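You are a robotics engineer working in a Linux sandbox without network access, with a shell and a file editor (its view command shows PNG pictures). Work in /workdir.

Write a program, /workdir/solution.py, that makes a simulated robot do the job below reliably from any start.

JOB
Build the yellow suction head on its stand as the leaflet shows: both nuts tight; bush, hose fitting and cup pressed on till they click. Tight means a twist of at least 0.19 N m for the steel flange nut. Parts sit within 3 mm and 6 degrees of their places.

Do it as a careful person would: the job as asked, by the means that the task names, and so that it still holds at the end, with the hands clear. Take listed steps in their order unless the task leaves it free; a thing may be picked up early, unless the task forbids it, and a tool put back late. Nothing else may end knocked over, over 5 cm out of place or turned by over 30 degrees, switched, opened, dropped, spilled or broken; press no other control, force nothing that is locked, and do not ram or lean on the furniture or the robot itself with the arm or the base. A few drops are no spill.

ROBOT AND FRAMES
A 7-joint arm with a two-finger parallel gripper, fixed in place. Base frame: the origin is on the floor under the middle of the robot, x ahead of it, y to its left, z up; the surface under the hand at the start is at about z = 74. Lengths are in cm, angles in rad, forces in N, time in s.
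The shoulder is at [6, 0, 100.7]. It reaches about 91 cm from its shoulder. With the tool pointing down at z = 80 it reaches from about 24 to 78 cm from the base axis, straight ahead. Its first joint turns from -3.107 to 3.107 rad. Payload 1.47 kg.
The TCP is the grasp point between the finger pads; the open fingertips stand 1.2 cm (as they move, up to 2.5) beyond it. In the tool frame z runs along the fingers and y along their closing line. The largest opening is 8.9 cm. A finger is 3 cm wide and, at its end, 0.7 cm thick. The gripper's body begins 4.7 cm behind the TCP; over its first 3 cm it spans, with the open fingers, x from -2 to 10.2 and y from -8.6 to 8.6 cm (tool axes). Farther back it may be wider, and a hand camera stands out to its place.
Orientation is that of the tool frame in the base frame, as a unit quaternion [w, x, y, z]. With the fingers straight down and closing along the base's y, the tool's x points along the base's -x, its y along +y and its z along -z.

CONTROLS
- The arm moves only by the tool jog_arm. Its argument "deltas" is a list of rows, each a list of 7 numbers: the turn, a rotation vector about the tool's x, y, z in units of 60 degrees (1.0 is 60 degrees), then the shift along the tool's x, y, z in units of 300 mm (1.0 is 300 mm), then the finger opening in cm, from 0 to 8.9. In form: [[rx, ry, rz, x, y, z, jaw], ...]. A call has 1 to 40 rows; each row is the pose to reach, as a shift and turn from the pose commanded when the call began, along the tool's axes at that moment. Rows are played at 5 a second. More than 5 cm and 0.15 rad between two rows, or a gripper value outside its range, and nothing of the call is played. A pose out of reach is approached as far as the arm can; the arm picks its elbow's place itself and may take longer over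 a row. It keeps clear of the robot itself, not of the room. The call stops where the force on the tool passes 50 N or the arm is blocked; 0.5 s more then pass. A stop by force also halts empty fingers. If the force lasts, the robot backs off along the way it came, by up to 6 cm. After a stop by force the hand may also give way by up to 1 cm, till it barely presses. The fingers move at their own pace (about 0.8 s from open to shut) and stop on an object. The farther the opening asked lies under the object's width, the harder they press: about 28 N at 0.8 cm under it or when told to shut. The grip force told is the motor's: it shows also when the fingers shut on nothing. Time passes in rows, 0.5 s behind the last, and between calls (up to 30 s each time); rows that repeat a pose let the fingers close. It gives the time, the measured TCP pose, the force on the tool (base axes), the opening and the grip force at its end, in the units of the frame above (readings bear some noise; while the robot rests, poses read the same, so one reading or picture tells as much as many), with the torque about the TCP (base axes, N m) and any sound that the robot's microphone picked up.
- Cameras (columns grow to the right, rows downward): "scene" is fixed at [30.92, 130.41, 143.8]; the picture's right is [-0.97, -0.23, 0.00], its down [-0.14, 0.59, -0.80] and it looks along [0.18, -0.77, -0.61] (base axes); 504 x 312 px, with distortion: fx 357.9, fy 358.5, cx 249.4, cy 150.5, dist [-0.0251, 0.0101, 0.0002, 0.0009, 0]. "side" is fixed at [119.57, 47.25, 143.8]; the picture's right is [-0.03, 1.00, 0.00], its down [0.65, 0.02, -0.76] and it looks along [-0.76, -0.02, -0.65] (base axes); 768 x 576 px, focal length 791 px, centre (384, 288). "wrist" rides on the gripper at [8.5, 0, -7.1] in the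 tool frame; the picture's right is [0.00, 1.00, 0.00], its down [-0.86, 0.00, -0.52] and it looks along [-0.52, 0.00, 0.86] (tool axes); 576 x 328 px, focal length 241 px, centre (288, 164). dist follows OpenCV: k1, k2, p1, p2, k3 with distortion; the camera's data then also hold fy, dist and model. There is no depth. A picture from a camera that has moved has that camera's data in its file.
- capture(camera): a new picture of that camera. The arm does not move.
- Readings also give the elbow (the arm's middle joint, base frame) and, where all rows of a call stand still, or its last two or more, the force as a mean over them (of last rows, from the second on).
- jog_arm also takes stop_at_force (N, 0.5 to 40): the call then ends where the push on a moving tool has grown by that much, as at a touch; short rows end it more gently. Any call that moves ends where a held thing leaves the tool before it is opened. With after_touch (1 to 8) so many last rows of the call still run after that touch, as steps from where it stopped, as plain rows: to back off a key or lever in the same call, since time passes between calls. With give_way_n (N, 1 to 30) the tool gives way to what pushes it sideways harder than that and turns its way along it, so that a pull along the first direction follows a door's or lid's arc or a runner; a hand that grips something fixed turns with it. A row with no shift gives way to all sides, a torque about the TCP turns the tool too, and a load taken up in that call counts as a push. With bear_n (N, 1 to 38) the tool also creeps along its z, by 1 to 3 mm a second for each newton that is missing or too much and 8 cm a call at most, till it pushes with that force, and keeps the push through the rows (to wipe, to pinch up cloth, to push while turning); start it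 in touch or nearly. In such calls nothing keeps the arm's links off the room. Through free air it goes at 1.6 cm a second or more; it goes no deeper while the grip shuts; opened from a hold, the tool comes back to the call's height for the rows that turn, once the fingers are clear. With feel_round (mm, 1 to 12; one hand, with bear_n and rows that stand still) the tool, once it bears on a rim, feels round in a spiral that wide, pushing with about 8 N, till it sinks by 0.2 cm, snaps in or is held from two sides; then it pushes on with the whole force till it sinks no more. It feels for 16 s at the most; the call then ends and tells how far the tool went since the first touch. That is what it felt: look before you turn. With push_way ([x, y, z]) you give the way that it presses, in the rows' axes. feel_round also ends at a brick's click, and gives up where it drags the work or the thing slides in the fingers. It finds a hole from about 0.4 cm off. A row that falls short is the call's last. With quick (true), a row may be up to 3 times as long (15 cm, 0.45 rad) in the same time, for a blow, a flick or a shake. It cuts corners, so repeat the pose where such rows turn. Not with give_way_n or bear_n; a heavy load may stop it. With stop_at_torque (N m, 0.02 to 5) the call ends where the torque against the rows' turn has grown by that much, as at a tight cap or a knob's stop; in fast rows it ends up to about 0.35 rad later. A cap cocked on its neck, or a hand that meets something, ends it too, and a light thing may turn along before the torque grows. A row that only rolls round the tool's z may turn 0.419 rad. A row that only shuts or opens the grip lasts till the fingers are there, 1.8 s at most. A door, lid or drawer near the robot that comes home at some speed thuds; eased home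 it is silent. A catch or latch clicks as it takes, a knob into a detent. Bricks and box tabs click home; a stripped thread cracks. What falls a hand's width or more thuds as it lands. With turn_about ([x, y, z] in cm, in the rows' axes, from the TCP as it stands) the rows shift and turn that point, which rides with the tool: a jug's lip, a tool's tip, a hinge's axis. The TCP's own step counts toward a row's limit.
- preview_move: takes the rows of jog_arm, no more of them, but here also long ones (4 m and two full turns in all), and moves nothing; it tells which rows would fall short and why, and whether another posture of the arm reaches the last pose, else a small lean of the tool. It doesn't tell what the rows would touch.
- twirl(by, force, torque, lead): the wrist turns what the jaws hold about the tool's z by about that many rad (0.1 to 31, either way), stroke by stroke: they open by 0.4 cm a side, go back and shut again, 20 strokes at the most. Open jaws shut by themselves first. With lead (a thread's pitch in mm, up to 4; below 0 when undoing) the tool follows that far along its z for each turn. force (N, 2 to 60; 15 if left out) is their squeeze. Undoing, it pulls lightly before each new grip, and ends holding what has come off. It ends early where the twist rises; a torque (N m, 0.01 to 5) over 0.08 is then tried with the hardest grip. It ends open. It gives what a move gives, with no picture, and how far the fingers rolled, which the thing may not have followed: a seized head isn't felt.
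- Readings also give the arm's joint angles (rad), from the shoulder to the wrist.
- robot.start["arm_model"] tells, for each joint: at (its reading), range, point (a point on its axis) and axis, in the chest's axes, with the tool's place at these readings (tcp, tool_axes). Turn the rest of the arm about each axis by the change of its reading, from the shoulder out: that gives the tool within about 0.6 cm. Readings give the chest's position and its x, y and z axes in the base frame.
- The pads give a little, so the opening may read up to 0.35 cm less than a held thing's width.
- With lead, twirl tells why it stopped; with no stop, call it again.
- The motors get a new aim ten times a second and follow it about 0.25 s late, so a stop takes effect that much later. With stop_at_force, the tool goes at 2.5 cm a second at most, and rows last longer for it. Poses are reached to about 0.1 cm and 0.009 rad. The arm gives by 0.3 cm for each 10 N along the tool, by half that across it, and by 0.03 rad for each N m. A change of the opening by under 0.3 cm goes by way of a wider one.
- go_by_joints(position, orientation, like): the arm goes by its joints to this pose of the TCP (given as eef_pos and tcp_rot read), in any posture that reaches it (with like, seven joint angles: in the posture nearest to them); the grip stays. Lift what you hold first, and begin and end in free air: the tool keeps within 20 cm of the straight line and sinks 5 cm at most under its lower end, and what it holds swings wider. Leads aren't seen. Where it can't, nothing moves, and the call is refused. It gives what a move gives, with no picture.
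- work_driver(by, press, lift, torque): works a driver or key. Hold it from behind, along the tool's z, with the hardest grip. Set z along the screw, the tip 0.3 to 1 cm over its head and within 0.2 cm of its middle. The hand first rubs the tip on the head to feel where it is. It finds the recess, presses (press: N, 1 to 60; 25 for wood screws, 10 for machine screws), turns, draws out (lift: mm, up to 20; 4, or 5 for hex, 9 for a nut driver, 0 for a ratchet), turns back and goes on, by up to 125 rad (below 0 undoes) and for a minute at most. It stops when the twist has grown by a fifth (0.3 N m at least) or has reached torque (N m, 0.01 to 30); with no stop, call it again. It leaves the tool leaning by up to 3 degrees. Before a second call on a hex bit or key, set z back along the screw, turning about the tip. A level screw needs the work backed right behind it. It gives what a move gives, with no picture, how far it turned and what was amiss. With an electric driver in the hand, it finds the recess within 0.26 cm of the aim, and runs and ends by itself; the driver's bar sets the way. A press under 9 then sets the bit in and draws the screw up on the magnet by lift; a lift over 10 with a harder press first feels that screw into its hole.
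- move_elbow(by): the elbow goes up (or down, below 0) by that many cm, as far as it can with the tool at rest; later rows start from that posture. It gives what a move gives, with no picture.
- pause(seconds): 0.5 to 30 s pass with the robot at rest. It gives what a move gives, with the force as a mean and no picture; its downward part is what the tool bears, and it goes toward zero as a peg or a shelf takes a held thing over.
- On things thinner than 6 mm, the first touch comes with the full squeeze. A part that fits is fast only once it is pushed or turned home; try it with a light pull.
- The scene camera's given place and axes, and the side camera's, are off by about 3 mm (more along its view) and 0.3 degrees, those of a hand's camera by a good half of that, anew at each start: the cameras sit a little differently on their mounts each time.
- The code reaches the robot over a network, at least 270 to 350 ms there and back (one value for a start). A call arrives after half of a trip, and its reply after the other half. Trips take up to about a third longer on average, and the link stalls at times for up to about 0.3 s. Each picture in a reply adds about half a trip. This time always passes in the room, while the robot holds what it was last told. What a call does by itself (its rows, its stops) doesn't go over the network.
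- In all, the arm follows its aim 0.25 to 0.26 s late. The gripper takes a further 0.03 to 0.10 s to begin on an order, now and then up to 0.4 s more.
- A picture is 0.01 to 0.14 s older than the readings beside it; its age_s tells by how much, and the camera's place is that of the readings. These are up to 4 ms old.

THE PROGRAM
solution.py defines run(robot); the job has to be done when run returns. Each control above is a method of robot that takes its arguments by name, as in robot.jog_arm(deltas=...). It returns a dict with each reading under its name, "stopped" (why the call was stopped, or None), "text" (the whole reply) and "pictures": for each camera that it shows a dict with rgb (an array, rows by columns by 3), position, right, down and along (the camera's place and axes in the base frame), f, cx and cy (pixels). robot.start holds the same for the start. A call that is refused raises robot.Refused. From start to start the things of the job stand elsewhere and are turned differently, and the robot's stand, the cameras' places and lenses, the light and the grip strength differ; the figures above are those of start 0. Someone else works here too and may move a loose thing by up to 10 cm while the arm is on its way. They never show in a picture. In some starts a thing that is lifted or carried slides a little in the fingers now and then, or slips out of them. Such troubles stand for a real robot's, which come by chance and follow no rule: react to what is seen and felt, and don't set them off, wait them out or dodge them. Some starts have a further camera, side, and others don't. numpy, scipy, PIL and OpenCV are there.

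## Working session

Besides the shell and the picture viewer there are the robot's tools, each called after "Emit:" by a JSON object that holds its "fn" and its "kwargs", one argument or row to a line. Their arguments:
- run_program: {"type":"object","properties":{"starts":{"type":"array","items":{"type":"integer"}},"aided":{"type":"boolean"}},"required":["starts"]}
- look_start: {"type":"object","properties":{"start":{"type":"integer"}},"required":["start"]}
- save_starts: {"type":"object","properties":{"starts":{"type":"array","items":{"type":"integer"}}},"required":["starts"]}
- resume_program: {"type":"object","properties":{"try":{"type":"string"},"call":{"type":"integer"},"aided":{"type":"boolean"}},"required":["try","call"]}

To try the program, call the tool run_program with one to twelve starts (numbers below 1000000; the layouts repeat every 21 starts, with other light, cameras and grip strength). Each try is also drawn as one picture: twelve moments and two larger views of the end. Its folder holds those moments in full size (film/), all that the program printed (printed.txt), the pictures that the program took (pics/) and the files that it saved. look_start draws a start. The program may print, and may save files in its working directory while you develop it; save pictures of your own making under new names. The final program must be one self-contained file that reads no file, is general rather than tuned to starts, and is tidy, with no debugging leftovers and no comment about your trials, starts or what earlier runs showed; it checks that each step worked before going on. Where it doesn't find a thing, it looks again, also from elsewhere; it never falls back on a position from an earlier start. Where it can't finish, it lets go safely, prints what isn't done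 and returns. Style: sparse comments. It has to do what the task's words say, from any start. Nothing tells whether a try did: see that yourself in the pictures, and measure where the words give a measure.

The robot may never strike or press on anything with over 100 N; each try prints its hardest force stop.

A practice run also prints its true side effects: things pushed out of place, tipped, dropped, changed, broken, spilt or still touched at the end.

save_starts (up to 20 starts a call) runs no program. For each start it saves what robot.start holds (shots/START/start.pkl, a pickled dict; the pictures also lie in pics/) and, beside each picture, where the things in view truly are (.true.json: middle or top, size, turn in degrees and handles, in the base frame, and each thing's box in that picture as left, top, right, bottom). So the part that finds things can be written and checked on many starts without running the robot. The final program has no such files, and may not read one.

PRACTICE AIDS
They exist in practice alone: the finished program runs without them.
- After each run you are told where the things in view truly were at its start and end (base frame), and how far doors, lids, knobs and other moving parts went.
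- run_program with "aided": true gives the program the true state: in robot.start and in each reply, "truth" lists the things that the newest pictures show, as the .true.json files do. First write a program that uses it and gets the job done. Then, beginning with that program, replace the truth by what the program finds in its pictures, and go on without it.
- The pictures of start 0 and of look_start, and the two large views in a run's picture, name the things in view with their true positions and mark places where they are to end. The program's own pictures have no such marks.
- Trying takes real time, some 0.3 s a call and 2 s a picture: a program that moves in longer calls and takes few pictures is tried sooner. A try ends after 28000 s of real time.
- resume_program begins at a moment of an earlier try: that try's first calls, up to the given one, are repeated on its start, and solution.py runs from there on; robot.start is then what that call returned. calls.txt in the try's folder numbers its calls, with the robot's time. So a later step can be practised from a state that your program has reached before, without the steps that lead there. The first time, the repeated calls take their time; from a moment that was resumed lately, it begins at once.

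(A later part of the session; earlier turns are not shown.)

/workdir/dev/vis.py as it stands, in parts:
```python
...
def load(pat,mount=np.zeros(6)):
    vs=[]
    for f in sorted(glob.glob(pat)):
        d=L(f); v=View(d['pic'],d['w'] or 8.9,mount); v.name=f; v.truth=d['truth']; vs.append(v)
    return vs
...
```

```bash
cd /workdir; cat src/c_find.py
```

```text
def stepped(bore, *steps):
    z = -sum(height for _, height in steps) / 2
    section = [(bore, z)]
    for radius, height in steps:
        section += [(radius, z), (radius, z + height)]
        z += height
    return section + [(bore, z)]


class Kind:
    """A small part: its shape, the tilts at which it rests, and the stretch that is gripped."""

    def __init__(self, name, section, rests, width, grip, colour="grey"):
        self.name, self.shape, self.rests = name, Turned(section), np.radians(rests)
        self.width, self.grip, self.colour = width, grip, colour


NUT = Kind("nut", stepped(0.3, (0.75, 0.5), (1.17, 0.9)), (0, 52, 90, 180), 2.35, (-0.2, 0.7))
FITTING = Kind("hose fitting", stepped(0, (0.39, 0.9), (0.8, 1.6), (0.69, 0.4))[:-1]
               + [(0.3, 1.45), (0.3, 0.3), (0, 0.3)], (0, 90, 180), 1.6, (-0.55, 1.05), "blue")
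BUSH = Kind("guide bush", stepped(0.42, (0.68, 0.9), (1.1, 1.1)), (0, 65, 90, 180), 2.2,
            (-0.1, 1.0), "brass")
STEM = Kind("cup stem", stepped(0, (0.39, 2.1), (0.86, 1.5), (0.28, 0.7)), (0, 79, 90, 180), 1.6,
            (-0.05, 1.45))
CUP = Kind("suction cup", [(0.3, -1.1), (0.7, -1.1), (0.7, -0.2), (1.0, 0.2), (0.8, 0.5),
                           (1.25, 1.1), (0.3, 0.2)], (0, 76, 90, 180), 2.5, (-0.2, 1.1))
KINDS = (NUT, FITTING, BUSH, STEM, CUP)

# The stand's frame: origin on the board under the flange's middle, x the way the head points.
STUDS = ((0.0, -2.5), (0.0, 2.5))
FITTING_HOLE, BUSH_HOLE = (6.8, 0.0), (11.5, 0.0)
TABLE, FLANGE_TOP, DISC_TOP, ARM_TOP, STUD_TOP = -0.8, 5.0, 5.8, 6.8, 7.8
HOLDERS = ((18.8, 1.8, 1.2, 2.2), (24.8, 1.8, 1.1, 1.2))
DISC = Plate([(0, 0, 3.39)], 0.78, [(*xy, 0.32) for xy in STUDS], 0.15)
ARM = Plate([(0, 0, 3.7), (11.5, 0, 1.6)], 0.95,
            [(*xy, 0.32) for xy in STUDS] + [(*FITTING_HOLE, 0.41), (*BUSH_HOLE, 0.71)])
BASE = Plate(oblong(-4.97, 13.97, -4.77, 4.77, 0.1), 0.95)
BOARD = Plate(oblong(-16.2, 27.8, -12.2, 7.8, 1.4), 0.7, spacing=0.8)
FLANGE = Turned(stepped(0, (3.57, 0.9)), 0.15)
STUD = Turned(stepped(0, (0.3, 2.8)))
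STAND = ([(BASE, (0, 0, 1.0)), (FLANGE, (0, 0, 4.5)), (BOARD, (0, 0, -0.05))]
         + [(STUD, (*xy, 6.4)) for xy in STUDS]
         + [(Turned(stepped(0.45, (r, h))), (x, y, h / 2)) for x, y, r, h in HOLDERS])
WORK_AREA = (-19.0, 34.0, -13.4, 22.0)


def block(x0, x1, y0, y1, top, foot=-9.0):
    return [(x0 + x1) / 2, (y0 + y1) / 2, (x1 - x0) / 2, (y1 - y0) / 2, 0, foot, top]


def post(x, y, radius, top, foot=-9.0):
    return [x, y, 0, 0, radius, foot, top]


SURFACES = [block(-80, 90, -13.6, 90, TABLE), block(-16.2, 27.8, -12.2, 7.8, 0),
            block(29.3, 75, -12.2, 7.8, 0), block(-5, 14, -4.8, 4.8, 1.0),
            post(0, 0, 3.6, FLANGE_TOP, 4.0)]
OBSTACLES = ([post(0, 0, 2.5, 4.0)] + [post(*xy, 0.3, STUD_TOP, 4.0) for xy in STUDS]
             + [post(x, y, r, h) for x, y, r, h in HOLDERS]
             + [block(-14, 14, 19.3, 70, 6.6), block(-30, 40, 36, 90, 14), block(13, 23, 18.4, 30, 0.9),
                block(31, 37.5, -12, 7, 1.6), block(37.5, 75, -12, 7, 5), block(-60, -18.5, -13, 0, 13),
                block(-60, -18.5, -3, 8, 22)])


def distance_to(solids, points):
    x, y, half_x, half_y, radius, foot, top = np.array(solids, float).T
    dx, dy = abs(points[..., :1] - x) - half_x, abs(points[..., 1:2] - y) - half_y
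    flat = np.hypot(np.maximum(dx, 0), np.maximum(dy, 0)) + np.minimum(np.maximum(dx, dy), 0) - radius
    tall = np.maximum(foot - points[..., 2:], points[..., 2:] - top)
    outside = np.hypot(np.maximum(flat, 0), np.maximum(tall, 0))
    return (outside + np.minimum(np.maximum(flat, tall), 0)).min(-1)


class Part:
    """Where a thing is. kind is a Kind, DISC or ARM."""

    def __init__(self, kind, axes, origin, merit=0.0):
        self.kind, self.axes, self.origin, self.merit = kind, axes, np.array(origin, float), merit
        self.shape = getattr(kind, "shape", kind)

    @property
    def axis(self):
        return self.axes[:, 2]

    @property
    def tilt(self):
        return between(self.axis, UP)

    @property
    def body(self):
        return self.shape, self.axes, self.origin


class Bench:
    """The stand's frame and all that stands around it."""

    def __init__(self, yaw, origin):
        self.yaw, self.axes, self.origin = yaw, yawed(yaw), np.array(origin, float)
        self.parts = []

    def world(self, *local):
        return self.origin + self.axes @ local

    def local(self, points):
        return (points - self.origin) @ self.axes

    def bodies(self):
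        return [(shape, self.axes, self.world(*at)) for shape, at in STAND]

    def posts_of(self, part):
        at, axes = self.local(part.origin), self.axes.T @ part.axes
        if part.kind is DISC:
            return [post(*at[:2], 3.4, at[2], at[2] - 0.8)]
        if part.kind is ARM:
            return [post(*(at + axes[:, 0] * 11.5 * s)[:2], 3.7 - 2.1 * s, at[2], at[2] - 1.0)
                    for s in np.linspace(0, 1, 9)]
        shape = part.shape
        low, high = at[2] - shape.drop(part.axis), at[2] + shape.drop(-part.axis)
        return [post(*(at + axes[:, 2] * z)[:2], shape.radius, high, low)
                for z in (0.6 * shape.low, 0.6 * shape.high)]

    def surfaces(self):
        return SURFACES + [p for part in self.parts if part.kind in (DISC, ARM)
                           for p in self.posts_of(part)]

    def solids(self, but=()):
        return SURFACES + OBSTACLES + [p for part in self.parts if part not in but
                                       for p in self.posts_of(part)]

    def in_sight(self, eye, point, but=()):
        ray = point + np.arange(1.5, 16, 0.7)[:, None] * unit(eye - point)
        solids = [s for s in self.solids(but) if s[4] != 0.3]
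        return distance_to(solids, self.local(ray)).min() > 0.45

    def seeing(self, views, point, but=(), most=6):
        around = point + np.array([[0.6, 0.6, 0], [-0.6, 0.6, 0], [0.6, -0.6, 0], [-0.6, -0.6, 0]])
        good = [v for v in views if v.shows(around).all() and self.in_sight(v.eye, point, but)]
        return sorted(good, key=lambda v: np.linalg.norm(v.eye - point))[:most]


def plan_grid(x0, x1, y0, y1, z, step):
    x, y = np.meshgrid(np.arange(x0, x1, step), np.arange(y0, y1, step))
    return np.dstack([x, y, np.full(x.shape, z)])


def level_bodies(bodies, x):
    """The bodies, shifted by x[:3] and turned by x[3] about the first one's origin."""
    spin, pivot = yawed(x[3]), bodies[0][2]
    return [(shape, spin @ axes, pivot + x[:3] + spin @ (origin - pivot))
            for shape, axes, origin in bodies]


def find_stand(view, board_z):
    """Looks for the stand's dark base with the round flange on it."""
    step = 0.25
    grid = plan_grid(view.eye[0] - 50, view.eye[0] + 50, view.eye[1] - 50, view.eye[1] + 50,
                     board_z + 1, step)
    grey = np.log(view.read(view.rgb, view.project(grid)).mean(2) + 25)
    grey = np.where(view.shows(grid), grey, np.median(grey[view.shows(grid)])).astype(np.float32)
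    patch = plan_grid(-13, 13.1, -13, 13.1, 0, step)
    guesses = []
    for yaw in np.radians(np.arange(0, 180, 4)):
        x, y = abs(patch @ yawed(yaw)).transpose(2, 0, 1)[:2]
        inner = (x < 9.5) & (y < 4.8)
        outer = (x < 11) & (y < 6.3) & ~inner
        inner &= (x > 8) | (y > 3.3)
        contrast = cv2.filter2D(grey, -1, (outer / outer.sum() - inner / inner.sum()).astype(np.float32))
        for _ in range(3):
            _, best, _, cell = cv2.minMaxLoc(contrast)
            guesses.append((best, yaw, grid[cell[1], cell[0]]))
            cv2.circle(contrast, cell, 25, 0, -1)
    tried, found = [], []
    for _, yaw, middle in sorted(guesses, key=lambda g: -g[0]):
        if len(tried) < 6 and all(apart(middle, other) > 5 for other in tried):
            tried.append(middle)
            for way in (yaw, yaw + np.pi):
                bodies = Bench(way, middle - yawed(way) @ [4.5, 0, 1]).bodies()[:3]
                x = refine([view], lambda x: level_bodies(bodies, x), np.zeros(4), [1, 1, 0.5, 0.05],
                           (6, 4, 3, 2, 1.5))
                bodies = level_bodies(bodies, x)
                found.append((min(support([view], bodies[:2]), support([view], bodies[2:]) + 0.1),
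                              Bench(way + x[3], bodies[0][2] - UP)))
    merit, bench = max(found, key=lambda f: f[0])
    find_stand.last = sorted(round(f[0], 2) for f in found)[::-1][:3]
    return bench if merit > 0.33 and view.shows(bench.world(4.5, 0, 1)) else None


def calibrate(views, bench, mount):
    """Fits the stand, the flat parts and the camera's mount to all pictures at once."""
    groups = [bench.bodies()] + [[part.body] for part in bench.parts]

    def build(x):
        return [body for k, group in enumerate(groups) for body in level_bodies(group, x[4 * k:])]

    spread = [0.4, 0.4, 0.4, 0.02] * len(groups) + [0.2, 0.2, 0.4, 0.004, 0.004, 0.004]
    reaches = (3, 2, 1.5, 1.5) if bench.parts else (6, 5, 4, 3, 3, 2, 1.5)
    x = refine(views, build, np.r_[np.zeros(4 * len(groups)), mount], spread, reaches, True)
    fitted = Bench(bench.yaw + x[3], bench.origin + x[:3])
    fitted.parts = [Part(part.kind, *body[1:]) for part, body in zip(bench.parts, build(x)[len(STAND):])]
    return fitted, x[-6:]


def fit_plate(views, part, reaches=(4, 3, 2, 1.5, 1.5), rise=0.1):
    def build(x):
        return level_bodies([part.body], x)

    body = build(refine(views, build, np.zeros(4), [0.5, 0.5, rise, 0.15], reaches))[0]
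    return Part(part.kind, *body[1:], support(views, [body]))


def sweep(view, body, shifts, blur=1.2):
    """The edge support of a body at each of many shifts, and its outline's length."""
    if not hasattr(view, "soft"):
        view.soft = cv2.GaussianBlur(view.edges, (0, 0), blur)
    _, pixels, normals, lengths = view.trace(*body)
    moved = view.project(body[2] + shifts) - view.project(body[2])
    values = view.read(view.soft, pixels + moved[:, None]).reshape(len(shifts), -1)
    return values @ (doubled(normals) * lengths[:, None]).ravel(), lengths.sum()


def find_plate(views, bench, plate):
    """Searches the work area for the disc or the arm, lying flat."""
    step, found = 0.25, []
    heights = (1.8, 1.0, 0.2) if plate is ARM else (0.8, 0.0, 1.8)
    yaws = np.radians(np.arange(0, 360, 3)) if plate is ARM else [0.0]
    for height in heights:
        grid = plan_grid(WORK_AREA[0], WORK_AREA[1], WORK_AREA[2], WORK_AREA[3], height, step)
        points = grid @ bench.axes.T + bench.origin
        shown = np.array([v.shows(points) for v in views])
        plans = sum(v.read(v.rgb, v.project(points)) * s[..., None] for v, s in zip(views, shown))
        plan = cv2.GaussianBlur((plans / np.maximum(shown.sum(0), 1)[..., None]).astype(np.float32), (0, 0), 0.8)
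        gx, gy = (cv2.Scharr(plan, -1, *d, scale=1 / 32) for d in ((1, 0), (0, 1)))
        xx, yy, xy = (gx ** 2).mean(2), (gy ** 2).mean(2), (gx * gy).mean(2)
        edges = np.dstack([xx - yy, 2 * xy]) / (xx + yy + 5.0 ** 2)[..., None]
        guesses = []
        for yaw in yaws:
            cells = np.round(plate.rim @ yawed(yaw).T / step).astype(int)
            half = abs(cells).max()
            mask = np.zeros((2 * half + 1, 2 * half + 1, 2), np.float32)
            mask[cells[:, 1] + half, cells[:, 0] + half] = -doubled((plate.along @ yawed(yaw).T)[:, :2])
            score = sum(cv2.filter2D(edges[..., k], -1, mask[..., k], borderType=0) for k in (0, 1))
            score[np.hypot(grid[..., 0], grid[..., 1]) < 6] = 0
            _, best, _, cell = cv2.minMaxLoc(score)
            guesses.append((best, yaw, points[cell[1], cell[0]]))
        _, yaw, at = max(guesses, key=lambda g: g[0])
        near = bench.seeing(views, at, bench.parts)
        if not near:
            continue
        part = fit_plate(near, Part(plate, yawed(bench.yaw + yaw), at), rise=0.3)
        if plate is DISC:
            turns = [Part(DISC, yawed(a), part.origin) for a in np.radians(np.arange(0, 180, 3))]
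            part = fit_plate(near, max(turns, key=lambda p: support(near, [p.body])), (2, 1.5, 1.5))
        found.append(part)
    best = max(found, key=lambda p: p.merit, default=None)
    return best if best and best.merit > 0.4 else None


def colours_at(views, part):
    """The shares of brass, blue and dark pixels on a part."""
    low, high = part.kind.grip if part.kind is not FITTING else (-0.4, 1.4)
    cloud = np.vstack([ring(0.6 * part.shape.radius, z, 0.3)[0] for z in np.linspace(low, high, 5)])
    pixels = []
    for view in views:
        at = view.project(cloud @ part.axes.T + part.origin)
        pixels.append(view.read(view.rgb, at)[view.read(view.free, at) > 0] / view.white)
    red, _, blue = np.vstack(pixels + [np.ones((1, 3))]).T
    return (np.mean((blue < 0.33 * red) & (red > 0.25)), np.mean(blue > 1.5 * red + 0.08),
            np.mean(np.maximum(red, blue) < 0.33))


def rate(views, part):
    """How well the pictures bear a small part out."""
    brass, blue, dark = colours_at(views, part)
    fits = {"brass": brass > 0.25, "blue": blue > 0.04 or (dark > 0.5 and part.tilt > 1),
            "grey": brass < 0.3 and blue < 0.08}[part.kind.colour]
    length = np.mean([v.trace(*part.body)[3].sum() * np.linalg.norm(v.eye - part.origin) / v.f
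                      for v in views])
    return support(views, [part.body]) * (length / 15) ** 0.3 * (1 if fits else 0.4)


def fit_part(views, part, reaches=(3, 2, 1.5, 1.5), rise=0.15, lean=0.1):
    def build(x):
        return [(part.shape, part.axes @ turn([x[3], x[4], 0]), part.origin + x[:3])]

    body = build(refine(views, build, np.zeros(5), [0.3, 0.3, rise, lean, lean], reaches))[0]
    fitted = Part(part.kind, *body[1:])
    fitted.merit = rate(views, fitted)
    return fitted


def recognise(views, bench, spot, kinds=KINDS, span=1.2, but=()):
    """The best pose of each kind of part resting near a spot, best first."""
    at, surfaces = bench.local(spot), bench.surfaces()
    blocking = surfaces + OBSTACLES
    feet = np.vstack([plan_grid(at[0] - span, at[0] + span, at[1] - span, at[1] + span, top, 0.15)
                      .reshape(-1, 3) for top in sorted({round(s[6], 2) for s in surfaces})])
    feet = feet[(distance_to(surfaces, feet - 0.1 * UP) < 0.2) & (distance_to(blocking, feet + 0.6 * UP) > 0.3)]
    shifts = feet @ bench.axes.T + bench.origin - spot
    found = []
    for kind in kinds:
        guesses = [(9.0, Part(kind, np.eye(3), bench.world(x, y, h - kind.grip[0])))
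                   for x, y, _, h in HOLDERS if kind in (STEM, FITTING) and apart(at, (x, y)) < 2 * span]
        for tilt in kind.rests if len(feet) else ():
            scores = []
            for yaw in np.radians(np.arange(0, 360, 15)) if np.sin(tilt) > 0.1 else [0]:
                axes = tilted(yaw, tilt)
                origin = spot + shifts.mean(0) + kind.shape.drop(axes[:, 2]) * UP
                sums = [sweep(v, (kind.shape, axes, origin), shifts - shifts.mean(0)) for v in views]
                score = sum(s for s, _ in sums) / sum(n for _, n in sums)
                scores.append((score.max(), Part(kind, axes, origin + shifts[score.argmax()] - shifts.mean(0))))
            guesses += sorted(scores, key=lambda g: -g[0])[:2]
        guesses = [g for _, g in sorted(guesses, key=lambda g: -g[0])[:4]]
        if guesses:
            found.append(max((fit_part(views, g) for g in guesses), key=lambda p: p.merit))
    return sorted(found, key=lambda p: -p.merit)


def likely_spots(views, bench, most=36):
    """Places where the pictures agree on edges that run all ways."""
    step, maps, grids = 0.25, [], []
    for height in (0.0, 0.8, 1.8):
        grid = plan_grid(*WORK_AREA[:2], WORK_AREA[2] - 0.5, WORK_AREA[3], height, step)
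        points = grid @ bench.axes.T + bench.origin
        total, count = 0, 0
        for view in views:
            if not hasattr(view, "corners"):
                size = np.linalg.norm(view.edges, axis=2)
                blur = [cv2.GaussianBlur(x, (0, 0), 6) for x in (size ** 2, view.edges * size[..., None])]
                view.corners = blur[0] - np.linalg.norm(blur[1], axis=2)
            weight = view.shows(points) / np.linalg.norm(points - view.eye, axis=2) ** 4
            total = total + weight * np.sqrt(np.maximum(view.read(view.corners, view.project(points)), 0))
            count = count + weight
        maps.append(total / (count + 3e-7))
        grids.append(points)
    score, level = np.max(maps, axis=0).astype(np.float32), np.argmax(maps, axis=0)
    spots = []
    while len(spots) < most:
        _, best, _, cell = cv2.minMaxLoc(score)
        if best < 0.16:
            break
        spots.append(grids[level[cell[1], cell[0]]][cell[1], cell[0]])
        cv2.circle(score, cell, 8, 0, -1)
    return spots


def find_parts(views, bench, wanted):
    """Picks one place for each wanted part, as far as the pictures show them."""
    options = []
    for spot in likely_spots(views, bench):
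        near = bench.seeing(views, spot + 0.5 * UP, most=4)
        if len(near) >= 2:
            options += recognise(near, bench, spot, set(wanted))
    wanted, chosen = list(wanted), []
    find_parts.last = options
    for part in sorted(options, key=lambda p: -p.merit):
        free = all(np.linalg.norm(part.origin - other.origin) > 1.9 for other in chosen + bench.parts)
        if part.kind in wanted and part.merit > 0.2 and free:
            wanted.remove(part.kind)
            chosen.append(part)
    return chosen
```

```bash
cd /workdir; cat src/d_hand.py dev/t6.py
```

```text
OPEN = 8.9
BODY_BOXES = [((-2.1, 2.8), (-5, 5), (-8, -4.5)), ((-3.7, 3.7), (-5, 5), (-15, -8)),
              ((-5.7, -3.2), (-3.5, 3.5), (-11.6, -7.8)), ((7.4, 10.9), (-1.4, 1.4), (-9.7, -6.3)),
              ((3.5, 7.5), (-0.6, 0.6), (-12.5, -9)), ((-4, 4), (-4.5, 4.5), (-26, -15))]
BODY_POINTS = np.vstack([box_points(box, 2.5) for box in BODY_BOXES])


def finger_points(opening):
    boxes = finger_boxes(opening)
    return np.vstack([box_points(box, 0.75 if k % 5 < 2 else 1.6) for k, box in enumerate(boxes)])


class Hand:
    """Moves the tool and keeps the newest readings."""

    def __init__(self, robot):
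        self.robot = robot
        model, chest = robot.start["arm_model"], np.array(robot.start["chest position"])
        frame = np.array(robot.start["chest axes"]).T
        self.zero, self.limits = np.array(model["at"]), np.array(model["range"])
        self.pivots = np.array(model["point"]) @ frame.T + chest
        self.hinges = unit(np.array(model["axis"]) @ frame.T)
        self.home = frame @ model["tcp"] + chest, frame @ np.array(model["tool_axes"]).T
        self.shoulder = self.pivots[1]
        self.sounds = ""
        self.note(robot.start)
        self.jaw = min(OPEN, self.width)

    def note(self, reply):
        self.reply, self.stopped = reply, reply["stopped"]
        self.at, self.width = np.array(reply["eef_pos"], float), reply["width"]
        self.axes = Rotation.from_quat(np.roll(reply["tcp_rot"], -1)).as_matrix()
        self.force = np.array(reply.get("mean force", reply["force"]), float)
        self.sounds += str(reply.get("sound", ""))
        return reply

    def bearing(self, at):
        return heading(at - self.shoulder)

    def split(self, at, axes):
        """The tool's lean as a rotation vector, and its twist from straight outward."""
        lean = unit(np.cross(-UP, axes[:, 2])) * between(-UP, axes[:, 2])
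        return lean, wrap(heading(turn(-lean) @ axes[:, 0]) - self.bearing(at))

    def chain(self, angles):
        axes, shift, hinges, pivots = np.eye(3), np.zeros(3), [], []
        for spin, hinge, pivot in zip(turn(self.hinges * (angles - self.zero)[:, None]),
                                      self.hinges, self.pivots):
            hinges.append(axes @ hinge)
            pivots.append(axes @ pivot + shift)
            axes, shift = axes @ spin, shift + axes @ (pivot - spin @ pivot)
        return axes @ self.home[0] + shift, axes @ self.home[1], np.array(hinges), np.array(pivots)

    def posture(self, at, axes):
        """Joint angles for a pose with the elbow up, or None."""
        angles = np.array([self.bearing(at), 0.4, 0, 1.8, 0, 0.8, -self.split(at, axes)[1]])
        for k in range(50):
            now, now_axes, hinges, pivots = self.chain(angles)
            error = np.r_[at - now, 30 * turn_of(axes @ now_axes.T)]
            if k > 10 and np.linalg.norm(error) < 0.05:
                return angles
            slopes = np.vstack([np.cross(hinges, now - pivots).T, 30 * hinges.T])
            inverse = slopes.T @ np.linalg.inv(slopes @ slopes.T + 4 * np.eye(6))
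            ease = -angles * [0, 0, 0.3, 0, 0.1, 0, 0] * (k < 30)
            step = inverse @ (error - slopes @ ease) + ease
            angles = np.clip(angles + step / max(1, abs(step).max() / 0.3),
                             self.limits[:, 0] + 0.1, self.limits[:, 1] - 0.1)
        return None

    def stretch(self, at, axes):
        """Roughly how far the wrist is from the shoulder."""
        out = at - 24.7 * axes[:, 2] - self.shoulder
        return np.linalg.norm(out - 7.6 * unit(out - (out @ axes[:, 2]) * axes[:, 2]))

    def reaches(self, at, axes, limit=63.6):
        return 24 < self.stretch(at, axes) < limit and abs(self.split(at, axes)[1]) < 2.8

    def play(self, poses, jaw=None, **options):
        self.jaw = self.jaw if jaw is None else float(np.clip(jaw, 0, OPEN))
        for first in range(0, len(poses), 40):
            origin, frame = (self.at, self.axes) if first == 0 else poses[first - 1]
            rows = [[*(turn_of(frame.T @ axes) / (np.pi / 3)).tolist(),
                     *(frame.T @ (at - origin) / 30).tolist(), self.jaw]
                    for at, axes in poses[first:first + 40]]
            self.note(self.robot.jog_arm(deltas=rows, **options))
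            if self.stopped:
                break

    def line(self, start, end, step, swing=0.12):
        """Poses from start to end; the wrist takes the way round that its joint allows."""
        (lean0, twist0), (lean1, twist1) = self.split(*start), self.split(*end)
        sweep_angle = wrap(self.bearing(end[0]) - self.bearing(start[0])) + twist1 - twist0
        if between(start[1][:, 0], end[1][:, 0]) < 0.5:
            sweep_angle = wrap(sweep_angle)
        count = int(max(np.linalg.norm(end[0] - start[0]) / step,
                        (abs(sweep_angle) + np.linalg.norm(lean1 - lean0)) / swing)) + 1
        yaw = twist0 + self.bearing(start[0])
        return [(start[0] + s * (end[0] - start[0]),
                 turn(lean0 + s * (lean1 - lean0)) @ pointing(yaw + s * sweep_angle))
                for s in np.arange(1, count + 1) / count]

    def move(self, at, axes=None, step=3.0, jaw=None, **options):
        end = np.array(at, float), self.axes if axes is None else axes
        self.play(self.line((self.at, self.axes), end, step), jaw, **options)

    def settle(self, at, axes, within=0.035, tries=5):
        for _ in range(tries):
            if np.linalg.norm(at - self.at) < within and np.linalg.norm(turn_of(self.axes.T @ axes)) < 0.006:
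                break
            self.move(self.at + 0.8 * (at - self.at), axes)

    def grip(self, jaw, rows=3):
        self.play([(self.at, self.axes)] * rows, jaw)

    def bear(self, force, rows=8, **options):
        self.play([(self.at, self.axes)] * rows, bear_n=force, **options)


import pickle
np.set_printoptions(precision=2, suppress=True, linewidth=170)
def brief(h,tag):
    r=h.reply; extra=[l for l in r['text'].split('\n') if not l.startswith(('t:','eef','tcp','force','mean','torque','width','grasp','joint','elbow','chest'))]
    print(f"{tag}: t{r['t']} at{B.local(h.at)} tip{B.local(h.at)[2]-fingertip(h.width):.2f} F{h.force} T{r['torque']} w{h.width} g{r['grasp_force']}",' | '.join(extra)[:260])
def run(robot):
    global B
    h=Hand(robot); mount=np.zeros(6); n=[0]
    def look():
        o=robot.capture(camera='wrist'); n[0]+=1
        pickle.dump(dict(pic=o['pictures']['wrist'],w=h.width,truth=o.get('truth'),p=h.at,R=h.axes),open(f'v{n[0]:03d}.pkl','wb'))
        v=View(o['pictures']['wrist'],h.width,mount); v.truth=o.get('truth'); return v
    def aim(t,d,yaw,pitch):
        R=pointing(yaw,np.radians(pitch)); return t-d*R@LENS_AXES[:,2]-R@LENS_AT,R
    h.move([38,20,106],pointing(0.6,0.44)); b=find_stand(look(),74.8)
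    vs=[]
    for u,v,yaw,pitch,d in [(-5,2,0,25,24),(8,0,0,25,24),(21,2,0,25,24),(9,14,0,28,24),(0,0,-90,10,22),(8,0,-100,-10,24),(6,0,90,0,24),(2,0,150,5,24)]:
        h.move(*aim(b.world(u,v,0),d,b.yaw+np.radians(90+yaw),pitch)); vs.append(look())
    b,mount=calibrate(vs,b,mount); b.parts=[find_plate(vs,b,p) for p in (DISC,ARM)]; b,mount=calibrate(vs,b,mount); B=b
    ps=find_parts(vs,b,[NUT,NUT,FITTING,BUSH,STEM,CUP])
    print(b.origin,mount,[(p.kind.name,p.origin) for p in ps])
    def over(at,R,z=92):
        h.move([*h.at[:2],z]); h.move([*at[:2],z],R); h.move(at,R)
    R=pointing(b.yaw+np.pi/2)
    over(b.world(9,0,4.2),R); h.grip(2); h.move(b.world(9,0,3),step=0.1,stop_at_force=3); brief(h,'base touch'); h.move(h.at+3*UP); h.grip(OPEN)
    pickle.dump((b.yaw,b.origin,mount,[(p.axes,p.origin) for p in b.parts],[(p.kind.name,p.axes,p.origin) for p in ps]),open('state.pkl','wb'))
    b.origin[2]+=0
    for part,top,grip,w in [(b.parts[0],DISC_TOP,0.62,6.8),(b.parts[1],ARM_TOP,0.9,7.4)]:
        yaw=heading(part.axes[:,0]); 
        if part.kind is DISC: yaw=b.yaw+wrap(yaw-b.yaw,np.pi)
        axes=yawed(yaw); R=pointing(yaw)
        g=part.origin+(fingertip(w)-grip+0.1)*UP
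        over(g+3*UP,R); look(); h.move(g,R,step=0.4,stop_at_force=5); h.settle(g,R); brief(h,'at'); h.grip(w-1.0,5); brief(h,'gripped'); look()
        off=h.axes.T@(part.origin+0.1*UP-h.at); off[1]=0; rel=h.axes.T@axes; print('off',off)
        h.move(h.at+3*UP,step=1); brief(h,'lifted')
        R=b.axes@rel.T; th=part.kind.thickness
        pose=lambda z: b.world(0,0,z+0.1)-R@off
        over(pose(STUD_TOP+th+0.8),R); h.settle(pose(STUD_TOP+th+0.3),R); brief(h,'over'); v=look(); print([t for t in v.truth if t['name'] in('flange disc','suction arm')])
        h.move(pose(top-0.3),R,step=0.15,stop_at_force=5); brief(h,'down'); print('want',b.local(pose(top)))
        if h.at[2]>pose(top)[2]+1:
            h.bear(10,feel_round=3); brief(h,'feel')
            h.move(h.at*[1,1,0]+(pose(top-0.3)[2])*UP,R,step=0.15,stop_at_force=8); brief(h,'down')
        h.grip(OPEN,4); h.move(h.at+5*UP); v=look(); print([t for t in v.truth if t['name'] in('flange disc','suction arm')])
    for part,stud in zip([p for p in ps if p.kind is NUT],STUDS):
        R=pointing(b.yaw+np.pi/2); g=part.origin+(fingertip(2.3)-0.35+0.1)*UP
        over(g+3*UP,R); h.grip(4); look(); h.move(g,R,step=0.4,stop_at_force=5); h.settle(g,R); h.grip(1.2,5); brief(h,'gripped'); look()
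        off=h.axes.T@(part.origin+0.1*UP-h.at); off[1]=0
        pose=lambda z: b.world(*stud,z+0.1+0.7)-R@off
        over(pose(STUD_TOP+0.8),R); h.settle(pose(STUD_TOP+0.3),R); brief(h,'over'); look()
        h.move(pose(STUD_TOP-0.6),R,step=0.1,stop_at_force=4); brief(h,'down'); print('want',b.local(pose(STUD_TOP)),b.local(pose(ARM_TOP)))
        for k in range(4):
            h.note(robot.twirl(by=20,force=20,torque=0.25,lead=1.0)); brief(h,'twirl')
            if h.stopped: break
        h.move(h.at+5*UP); v=look(); print([t for t in v.truth if 'nut' in t['name']])
```

```bash
cd /workdir; head -40 runs/009_start15/calls.txt | cut -c1-260; cat runs/009_start15/printed.txt | cut -c1-330 | head -70; ls runs/009_start15 runs/009_start15/film
```

```text
1 5.9 s jog_arm
2 6.2 s capture
3 10.5 s jog_arm
4 10.8 s capture
5 13.1 s jog_arm
6 13.4 s capture
7 15.9 s jog_arm
8 16.2 s capture
9 18.9 s jog_arm
10 19.2 s capture
11 24.3 s jog_arm
12 24.7 s capture
13 27.2 s jog_arm
14 27.5 s capture
15 34.7 s jog_arm
16 35.1 s capture
17 38.6 s jog_arm
18 39.0 s capture
19 70.4 s jog_arm
20 75.9 s jog_arm
21 77.9 s jog_arm
22 79.9 s jog_arm
23 84.6 s jog_arm
24 86.0 s jog_arm
25 88.0 s jog_arm
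26 89.7 s jog_arm
27 93.1 s jog_arm
28 94.8 s jog_arm
29 95.1 s capture
30 97.8 s jog_arm
31 98.9 s jog_arm
32 99.9 s jog_arm
33 101.0 s jog_arm
34 102.1 s jog_arm
35 103.2 s jog_arm
36 105.5 s jog_arm
37 105.9 s capture
38 107.8 s jog_arm
39 109.7 s jog_arm
40 112.4 s jog_arm
[42.76 19.05 74.66] [ 0.08 -0.03  0.14  0.   -0.   -0.  ] [('hose fitting', array([55.41, 19.7 , 75.3 ])), ('guide bush', array([46.87,  2.21, 75.65])), ('nut', array([60.08, 17.61, 74.57])), ('suction cup', array([42.7 ,  6.48, 75.73])), ('cup stem', array([61.71, 10.16, 76.86])), ('nut', array([37.92,  8.77, 75.74]))]
base touch: t84.6 at[9.1  0.1  3.89] tip1.36 F[ 0.  -0.4  0.6] T[0.02, 0.02, 0.0] w2.06 g0.1 stops so far: 1, the hardest at 50 N | stopped in row 19: the force on the tool changed by as much as was asked; the commanded pose now lies on the row's line, as far along as the tool got
at: t103.2 at[23.28 -7.16  2.22] tip0.97 F[ 0.4 -0.6 -1.1] T[0.01, -0.01, -0.02] w8.84 g0.1 stops so far: 1, the hardest at 50 N
gripped: t105.5 at[23.29 -7.17  2.23] tip0.29 F[0.06 0.06 0.34] T[-0.02, -0.03, 0.0] w6.75 g23.9 stops so far: 1, the hardest at 50 N
off [-0.01  0.    1.32]
lifted: t107.8 at[23.29 -7.17  5.26] tip3.32 F[-0.4  0.4 -1.1] T[0.01, 0.0, -0.01] w6.75 g23.8 stops so far: 1, the hardest at 50 N
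over: t119.2 at[ 0.01 -0.07 10.41] tip8.47 F[ 1.2  0.1 -0.5] T[0.0, 0.0, -0.04] w6.75 g24.6 stops so far: 1, the hardest at 50 N
[{'name': 'flange disc', 'centre': [42.6, 19.0, 83.4], 'size': [6.8, 6.8, 0.8], 'yaw': -45.0, 'tilt': 0, 'foot_top_z': [82.9, 83.8]}, {'name': 'suction arm', 'centre': [32.4, 25.8, 76.1], 'size': [16.8, 7.4, 1.0], 'yaw': 45.0, 'tilt': 0, 'foot_top_z': [75.6, 76.6]}]
down: t125.4 at[-0.03 -0.02  7.23] tip5.29 F[-1.   1.5  1.4] T[-0.03, -0.01, 0.01] w6.75 g23.4 stops so far: 1, the hardest at 50 N | stopped in row 24: the force on the tool changed by as much as was asked; the commanded pose now lies on the row's line, as far along as the tool got
want [0.01 0.   7.22]
[{'name': 'flange disc', 'centre': [42.7, 19.1, 80.2], 'size': [6.8, 6.8, 0.8], 'yaw': -45.0, 'tilt': 0, 'foot_top_z': [79.8, 80.6]}, {'name': 'suction arm', 'centre': [32.4, 25.8, 76.1], 'size': [16.8, 7.4, 1.0], 'yaw': 45.0, 'tilt': 0, 'foot_top_z': [75.6, 76.6]}]
at: t140.2 at[-12.02  -7.23   2.71] tip1.47 F[-0.6 -0.9 -0.1] T[0.03, 0.0, 0.0] w8.87 g0.2 stops so far: 1, the hardest at 50 N
gripped: t142.5 at[-12.01  -7.21   2.72] tip0.96 F[ 0.03 -0.06  0.29] T[0.01, 0.0, -0.04] w7.4 g25.8 stops so far: 1, the hardest at 50 N
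off [0.   0.   0.87]
lifted: t144.8 at[-12.07  -7.22   5.8 ] tip4.04 F[ 0.4  1.6 -0.3] T[-0.03, 0.0, 0.02] w7.4 g25.6 stops so far: 1, the hardest at 50 N
over: t157.0 at[-0.03 -0.02 10.05] tip8.29 F[-0.1 -0.7  0.5] T[0.03, 0.01, -0.02] w7.4 g25.6 stops so far: 1, the hardest at 50 N
[{'name': 'flange disc', 'centre': [42.7, 19.1, 80.2], 'size': [6.8, 6.8, 0.8], 'yaw': -45.0, 'tilt': 0, 'foot_top_z': [79.8, 80.6]}, {'name': 'suction arm', 'centre': [46.1, 15.7, 83.5], 'size': [16.8, 7.4, 1.0], 'yaw': -45.0, 'tilt': 1, 'foot_top_z': [82.9, 84.1]}]
down: t162.3 at[-0.03  0.02  7.71] tip5.95 F[-0.6  0.3  0.1] T[0.01, -0.04, -0.05] w7.4 g25.8 stops so far: 1, the hardest at 50 N | stopped in row 18: the force on the tool changed by as much as was asked; the commanded pose now lies on the row's line, as far along as the tool got
want [-0.   -0.    7.77]
[{'name': 'flange disc', 'centre': [42.7, 19.1, 80.2], 'size': [6.8, 6.8, 0.8], 'yaw': -45.0, 'tilt': 0, 'foot_top_z': [79.8, 80.6]}, {'name': 'suction arm', 'centre': [46.1, 15.8, 81.1], 'size': [16.8, 7.4, 1.0], 'yaw': -45.0, 'tilt': 1, 'foot_top_z': [80.5, 81.7]}]
gripped: t184.9 at[13.28 11.2   2.18] tip-0.35 F[-0.19  0.11  0.18] T[0.01, 0.04, 0.02] w2.3 g27.4 stops so far: 1, the hardest at 50 N
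over: t196.7 at[ 0.06 -2.59 11.08] tip8.55 F[-0.3 -0.7 -1.2] T[0.02, 0.01, 0.0] w2.3 g27.8 stops so far: 1, the hardest at 50 N
down: t199.9 at[-0.04 -2.53 10.37] tip7.84 F[-0.1  0.7 -0.1] T[0.01, -0.03, -0.01] w2.3 g27.7 stops so far: 1, the hardest at 50 N | stopped in row 8: the force on the tool changed by as much as was asked; the commanded pose now lies on the row's line, as far along as the tool got
want [ 0.   -2.51 10.77] [ 0.   -2.51  9.77]
twirl: t260.3 at[-0.07 -2.52 10.04] tip7.58 F[ 0.1  -0.19  0.13] T[0.01, 0.01, -0.01] w3.51 g0.0 stops so far: 1, the hardest at 50 N | fingers rolled: 18.675 | strokes: 7
twirl: t328.9 at[-0.12 -2.53  9.73] tip7.27 F[ 0.02  0.01 -0.19] T[-0.01, 0.04, -0.03] w3.51 g0.1 stops so far: 1, the hardest at 50 N | fingers rolled: 18.85 | strokes: 7
twirl: t349.3 at[-0.09 -2.53  9.71] tip7.25 F[-0.09  0.22 -0.1 ] T[-0.01, -0.01, -0.01] w3.51 g0.1 stops so far: 1, the hardest at 50 N | fingers rolled: 0.192 | strokes: 2 | stopped: the twist at the wrist rose to the torque asked for
[{'name': 'steel flange nut', 'centre': [31.2, 15.4, 75.5], 'size': [2.4, 2.3, 1.4], 'yaw': -131.0, 'tilt': 0, 'foot_top_z': [74.8, 76.2]}, {'name': 'steel flange nut', 'centre': [40.9, 17.3, 82.3], 'size': [2.4, 2.3, 1.4], 'yaw': 26.0, 'tilt': 0, 'foot_top_z': [81.6, 83.0]}]
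gripped: t368.5 at[  3.82 -10.72   3.34] tip0.82 F[ 0.04  0.07 -0.03] T[-0.01, 0.01, 0.02] w1.2 g0.1 stops so far: 1, the hardest at 50 N
over: t376.4 at[-0.01  2.47 11.09] tip8.57 F[-0.3  1.3  0.1] T[-0.04, -0.01, 0.03] w1.2 g0.1 stops so far: 1, the hardest at 50 N
down: t379.9 at[ 0.06  2.52 10.23] tip7.71 F[ 0.  -0.3 -0.1] T[-0.04, -0.02, -0.01] w1.2 g0.1 stops so far: 1, the hardest at 50 N
want [-0.    2.47 10.76] [-0.    2.47  9.76]
twirl: t382.9 at[ 0.02  2.54 10.36] tip7.90 F[ 0.37 -0.15  1.36] T[0.02, 0.0, 0.02] w0.0 g21.9 stops so far: 1, the hardest at 50 N | fingers rolled: 0.0 | strokes: 0 | stopped: the jaws are shut, and hold nothing
[{'name': 'steel flange nut', 'centre': [31.2, 15.4, 75.5], 'size': [2.4, 2.3, 1.4], 'yaw': -131.0, 'tilt': 0, 'foot_top_z': [74.8, 76.2]}, {'name': 'steel flange nut', 'centre': [40.9, 17.3, 82.3], 'size': [2.4, 2.3, 1.4], 'yaw': 26.0, 'tilt': 0, 'foot_top_z': [81.6, 83.0]}]
runs/009_start15:
calls.txt
film
film.png
pics
printed.txt
solution.py
state.pkl
v001.pkl
v002.pkl
v003.pkl
v004.pkl
v005.pkl
v006.pkl
v007.pkl
v008.pkl
v009.pkl
v010.pkl
v011.pkl
v012.pkl
v013.pkl
v014.pkl
v015.pkl
v016.pkl
v017.pkl
v018.pkl
v019.pkl
v020.pkl
v021.pkl
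v022.pkl
v023.pkl
v024.pkl
v025.pkl

runs/009_start15/film:
00_0s.png
01_13s.png
02_35s.png
03_76s.png
04_93s.png
05_113s.png
06_128s.png
07_153s.png
08_171s.png
09_191s.png
10_349s.png
11_385s.png
```

```bash
cd /workdir; cat dev/vis.py dev/crop.py dev/ev2.py; cat mont.py; python3 -c "
import json
L=json.load(open('dev/layouts.json'));print(type(L)); 
k=list(L)[0] if isinstance(L,dict) else 0
print(L[k])"
```

```text
import glob,json,pickle,sys,time
for f in sorted(glob.glob('src/[a-c]_*.py')): exec(open(f).read())
exec(open('dev/crop.py').read())
np.set_printoptions(precision=3, suppress=True, linewidth=170)
U=unit([1,-1,0]); V=unit([1,1,0])
LAY={int(k):v for k,v in json.load(open('dev/layouts.json')).items()}
def load(pat,mount=np.zeros(6)):
    vs=[]
    for f in sorted(glob.glob(pat)):
        d=L(f); v=View(d['pic'],d['w'] or 8.9,mount); v.name=f; v.truth=d['truth']; vs.append(v)
    return vs
def over(view,bodies,sc=3,c=None,half=None):
    im=cv2.resize(view.rgb[...,::-1].astype(np.uint8),None,fx=sc,fy=sc,interpolation=cv2.INTER_CUBIC)
    for b in bodies:
        _,px,_,_=view.trace(*b)
        for u,v in (px+0.5)*sc-0.5:
            if abs(u)<1e4 and abs(v)<1e4: cv2.circle(im,(int(u*16),int(v*16)),10,(0,0,255),-1,cv2.LINE_AA,4)
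    if c is not None:
        u,v=(view.project(np.array(c,float))+0.5)*sc
        im=cv2.warpAffine(im,np.array([[1,0,round(half*sc-u)],[0,1,round(half*sc-v)]],float),(2*half*sc,2*half*sc))
    return im
def ortho(view,c,z,u0,u1,v0,v1,ppc=20,st=1):
    us=np.arange(u0*ppc,u1*ppc)/ppc; vs=np.arange(v1*ppc,v0*ppc,-1)/ppc
    P=np.array([c[0],c[1],z])+us[None,:,None]*U+vs[:,None,None]*V
    im=view.read(view.rgb,view.project(P))[...,::-1].astype(np.uint8).copy()
    for a in range(u0,u1,st):
        for b in range(v0,v1,st):
            cv2.circle(im,(int((a-u0)*ppc),int((v1-b)*ppc)),2 if a%5==0 and b%5==0 else 1,(255,0,0) if a%5==0 and b%5==0 else (0,0,255),-1)
    return im
NAMES={'steel flange nut':'nut','cup stem':'cup stem','guide bush':'guide bush','hose fitting':'hose fitting','suction cup':'suction cup'}
def calibrated(s):
    yaw,o,m,ps=L(f'dev/cal{s}.pkl'); b=Bench(yaw,o); b.parts=[Part(k,*p) for k,p in zip((DISC,ARM),ps)]
    return load(f'runs/008_start{s}/sv*.pkl',m),b,m
import pickle,cv2,numpy as np,sys
def proj(pic,P):
    d=np.asarray(P,float)-pic['position']; z=d@pic['along']
    return np.stack([pic['cx']+pic['f']*(d@pic['right'])/z,pic['cy']+pic['f']*(d@pic['down'])/z],-1)
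def crop(pic,P,half=40,sc=5):
    u,v=proj(pic,P)
    M=np.array([[sc,0,(half-u)*sc],[0,sc,(half-v)*sc]])
    return cv2.warpAffine(pic['rgb'][...,::-1].copy(),M,(2*half*sc,2*half*sc),flags=cv2.INTER_CUBIC)
def grid(ims,cols):
    h=max(i.shape[0] for i in ims); w=max(i.shape[1] for i in ims)
    rows=(len(ims)+cols-1)//cols
    M=np.zeros((rows*h,cols*w,3),np.uint8)
    for k,i in enumerate(ims): M[k//cols*h:k//cols*h+i.shape[0],k%cols*w:k%cols*w+i.shape[1]]=i
    return M
def L(f): return pickle.load(open(f,'rb'))
def plane(pic,c,ex,ey,half=2.6,ppc=70,ticks=True):
    n=int(2*half*ppc); g=(np.arange(n)-n/2)/ppc
    P=np.asarray(c)+g[None,:,None]*np.asarray(ex)-g[:,None,None]*np.asarray(ey)
    uv=proj(pic,P).astype(np.float32)
    im=cv2.remap(pic['rgb'][...,::-1].copy(),uv[...,0]-0.5,uv[...,1]-0.5,cv2.INTER_CUBIC)
    if ticks:
      st=0.5 if half<6 else 2
      for a in np.arange(-int(half/st),int(half/st)+1)*st:
        for b in np.arange(-int(half/st),int(half/st)+1)*st:
            cv2.circle(im,(int(n/2+a*ppc),int(n/2+b*ppc)),1 if (a or b) else 2,(0,0,255),-1)
    return im
def facing(pic,c,**k):
    d=np.asarray(c)-pic['position']; d/=np.linalg.norm(d)
    ex=pic['right']-d*(d@pic['right']); ex/=np.linalg.norm(ex); ey=np.cross(ex,d)
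    if d[2]>-0.95: ex=np.cross(d,[0,0,1]); ex/=np.linalg.norm(ex); ey=np.cross(ex,d)
    return plane(pic,c,ex,ey,**k)
exec(open('dev/vis.py').read())
for s in map(int,sys.argv[1:]):
    t0=time.time(); vs,b,m=calibrated(s)
    n=len(likely_spots(vs,b)); ps=find_parts(vs,b,[NUT,NUT,FITTING,BUSH,STEM,CUP]); op=find_parts.last
    T=[t for t in LAY[s] if t['name'] in NAMES]; out=[]
    for t in T:
        c=np.array(t['centre']); near=[p for p in op if np.linalg.norm(p.origin-c)<1.5]
        good=[p for p in near if p.kind.name==NAMES[t['name']]]; g=max(good,key=lambda p:p.merit,default=None)
        rival=max([p.merit for p in near if p not in good],default=0)
        if g is None: out.append(f"{t['name'][-4:]} MISSING"); continue
        out.append(f"{'' if g in ps else '!!'}{t['name'][-4:]} {g.merit:.2f}/{rival:.2f} e{np.linalg.norm(g.origin-c+[0,0,.1]):.2f} t{np.degrees(g.tilt)-t['tilt']:.0f}")
    fp=sorted([(round(p.merit,2),p.kind.name[-4:],b.local(p.origin).round().tolist()) for p in op if all(np.linalg.norm(p.origin-t['centre'])>1.9 for t in T)])[::-1][:2]
    print(s,n,round(time.time()-t0),' | '.join(out),'FP',[(float(a),b_,c) for a,b_,c in fp],flush=True)
import sys,cv2,numpy as np
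# mont.py out cols scale files...
out=sys.argv[1]; cols=int(sys.argv[2]); sc=float(sys.argv[3]); fs=sys.argv[4:]
ims=[]
for f in fs:
    im=cv2.imread(f); im=cv2.resize(im,None,fx=sc,fy=sc,interpolation=cv2.INTER_CUBIC if sc>1 else cv2.INTER_AREA)
    cv2.putText(im,f[-40:],(3,12),0,0.4,(0,0,255),1); ims.append(im)
h=max(i.shape[0] for i in ims); w=max(i.shape[1] for i in ims)
rows=(len(ims)+cols-1)//cols
M=np.zeros((rows*h,cols*w,3),np.uint8)
for k,i in enumerate(ims): M[k//cols*h:k//cols*h+i.shape[0],k%cols*w:k%cols*w+i.shape[1]]=i
cv2.imwrite(out,M)
<class 'dict'>
[{'name': 'flange disc', 'centre': [57.6, 22.3, 75.2], 'size': [6.8, 6.8, 0.8], 'yaw': -35.0, 'tilt': 0, 'foot_top_z': [74.8, 75.6], 'box': [225, 107, 244, 119]}, {'name': 'suction arm', 'centre': [36.0, 50.6, 76.1], 'size': [16.8, 7.4, 1.0], 'yaw': 45.0, 'tilt': 0, 'foot_top_z': [75.6, 76.6], 'box': [268, 155, 316, 186]}, {'name': 'cup stem', 'centre': [67.0, 30.9, 76.9], 'size': [1.6, 1.8, 4.3], 'yaw': 95.0, 'tilt': 0, 'foot_top_z': [74.8, 79.1], 'box': [200, 115, 206, 126]}, {'name': 'steel flange nut', 'centre': [41.6, 36.6, 75.5], 'size': [2.4, 2.3, 1.4], 'yaw': 57.0, 'tilt': 0, 'foot_top_z': [74.8, 76.2], 'box': [272, 137, 280, 144]}, {'name': 'steel flange nut', 'centre': [59.3, 43.7, 75.1], 'size': [2.4, 2.3, 1.4], 'yaw': 134.0, 'tilt': 90, 'foot_top_z': [73.5, 76.8], 'box': [213, 147, 221, 156]}, {'name': 'guide bush', 'centre': [47.6, 27.0, 75.8], 'size': [2.3, 2.2, 2.0], 'yaw': 26.0, 'tilt': 0, 'foot_top_z': [74.8, 76.8], 'box': [258, 117, 265, 124]}, {'name': 'hose fitting', 'centre': [65.6, 39.9, 75.4], 'size': [1.6, 1.6, 2.9], 'yaw': -94.0, 'tilt': 0, 'foot_top_z': [74.0, 76.9], 'box': [198, 136, 203, 145]}, {'name': 'suction cup', 'centre': [72.2, 36.0, 75.1], 'size': [2.5, 2.5, 2.2], 'yaw': -57.0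, 'tilt': 0, 'foot_top_z': [74.0, 76.2], 'box': [180, 128, 187, 137]}, {'name': 'flange stand', 'centre': [49.4, 40.7, 78.7], 'size': [19.0, 9.6, 7.8], 'yaw': -45.0, 'tilt': 0, 'foot_top_z': [74.8, 82.6], 'box': [221, 126, 281, 170]}]
```

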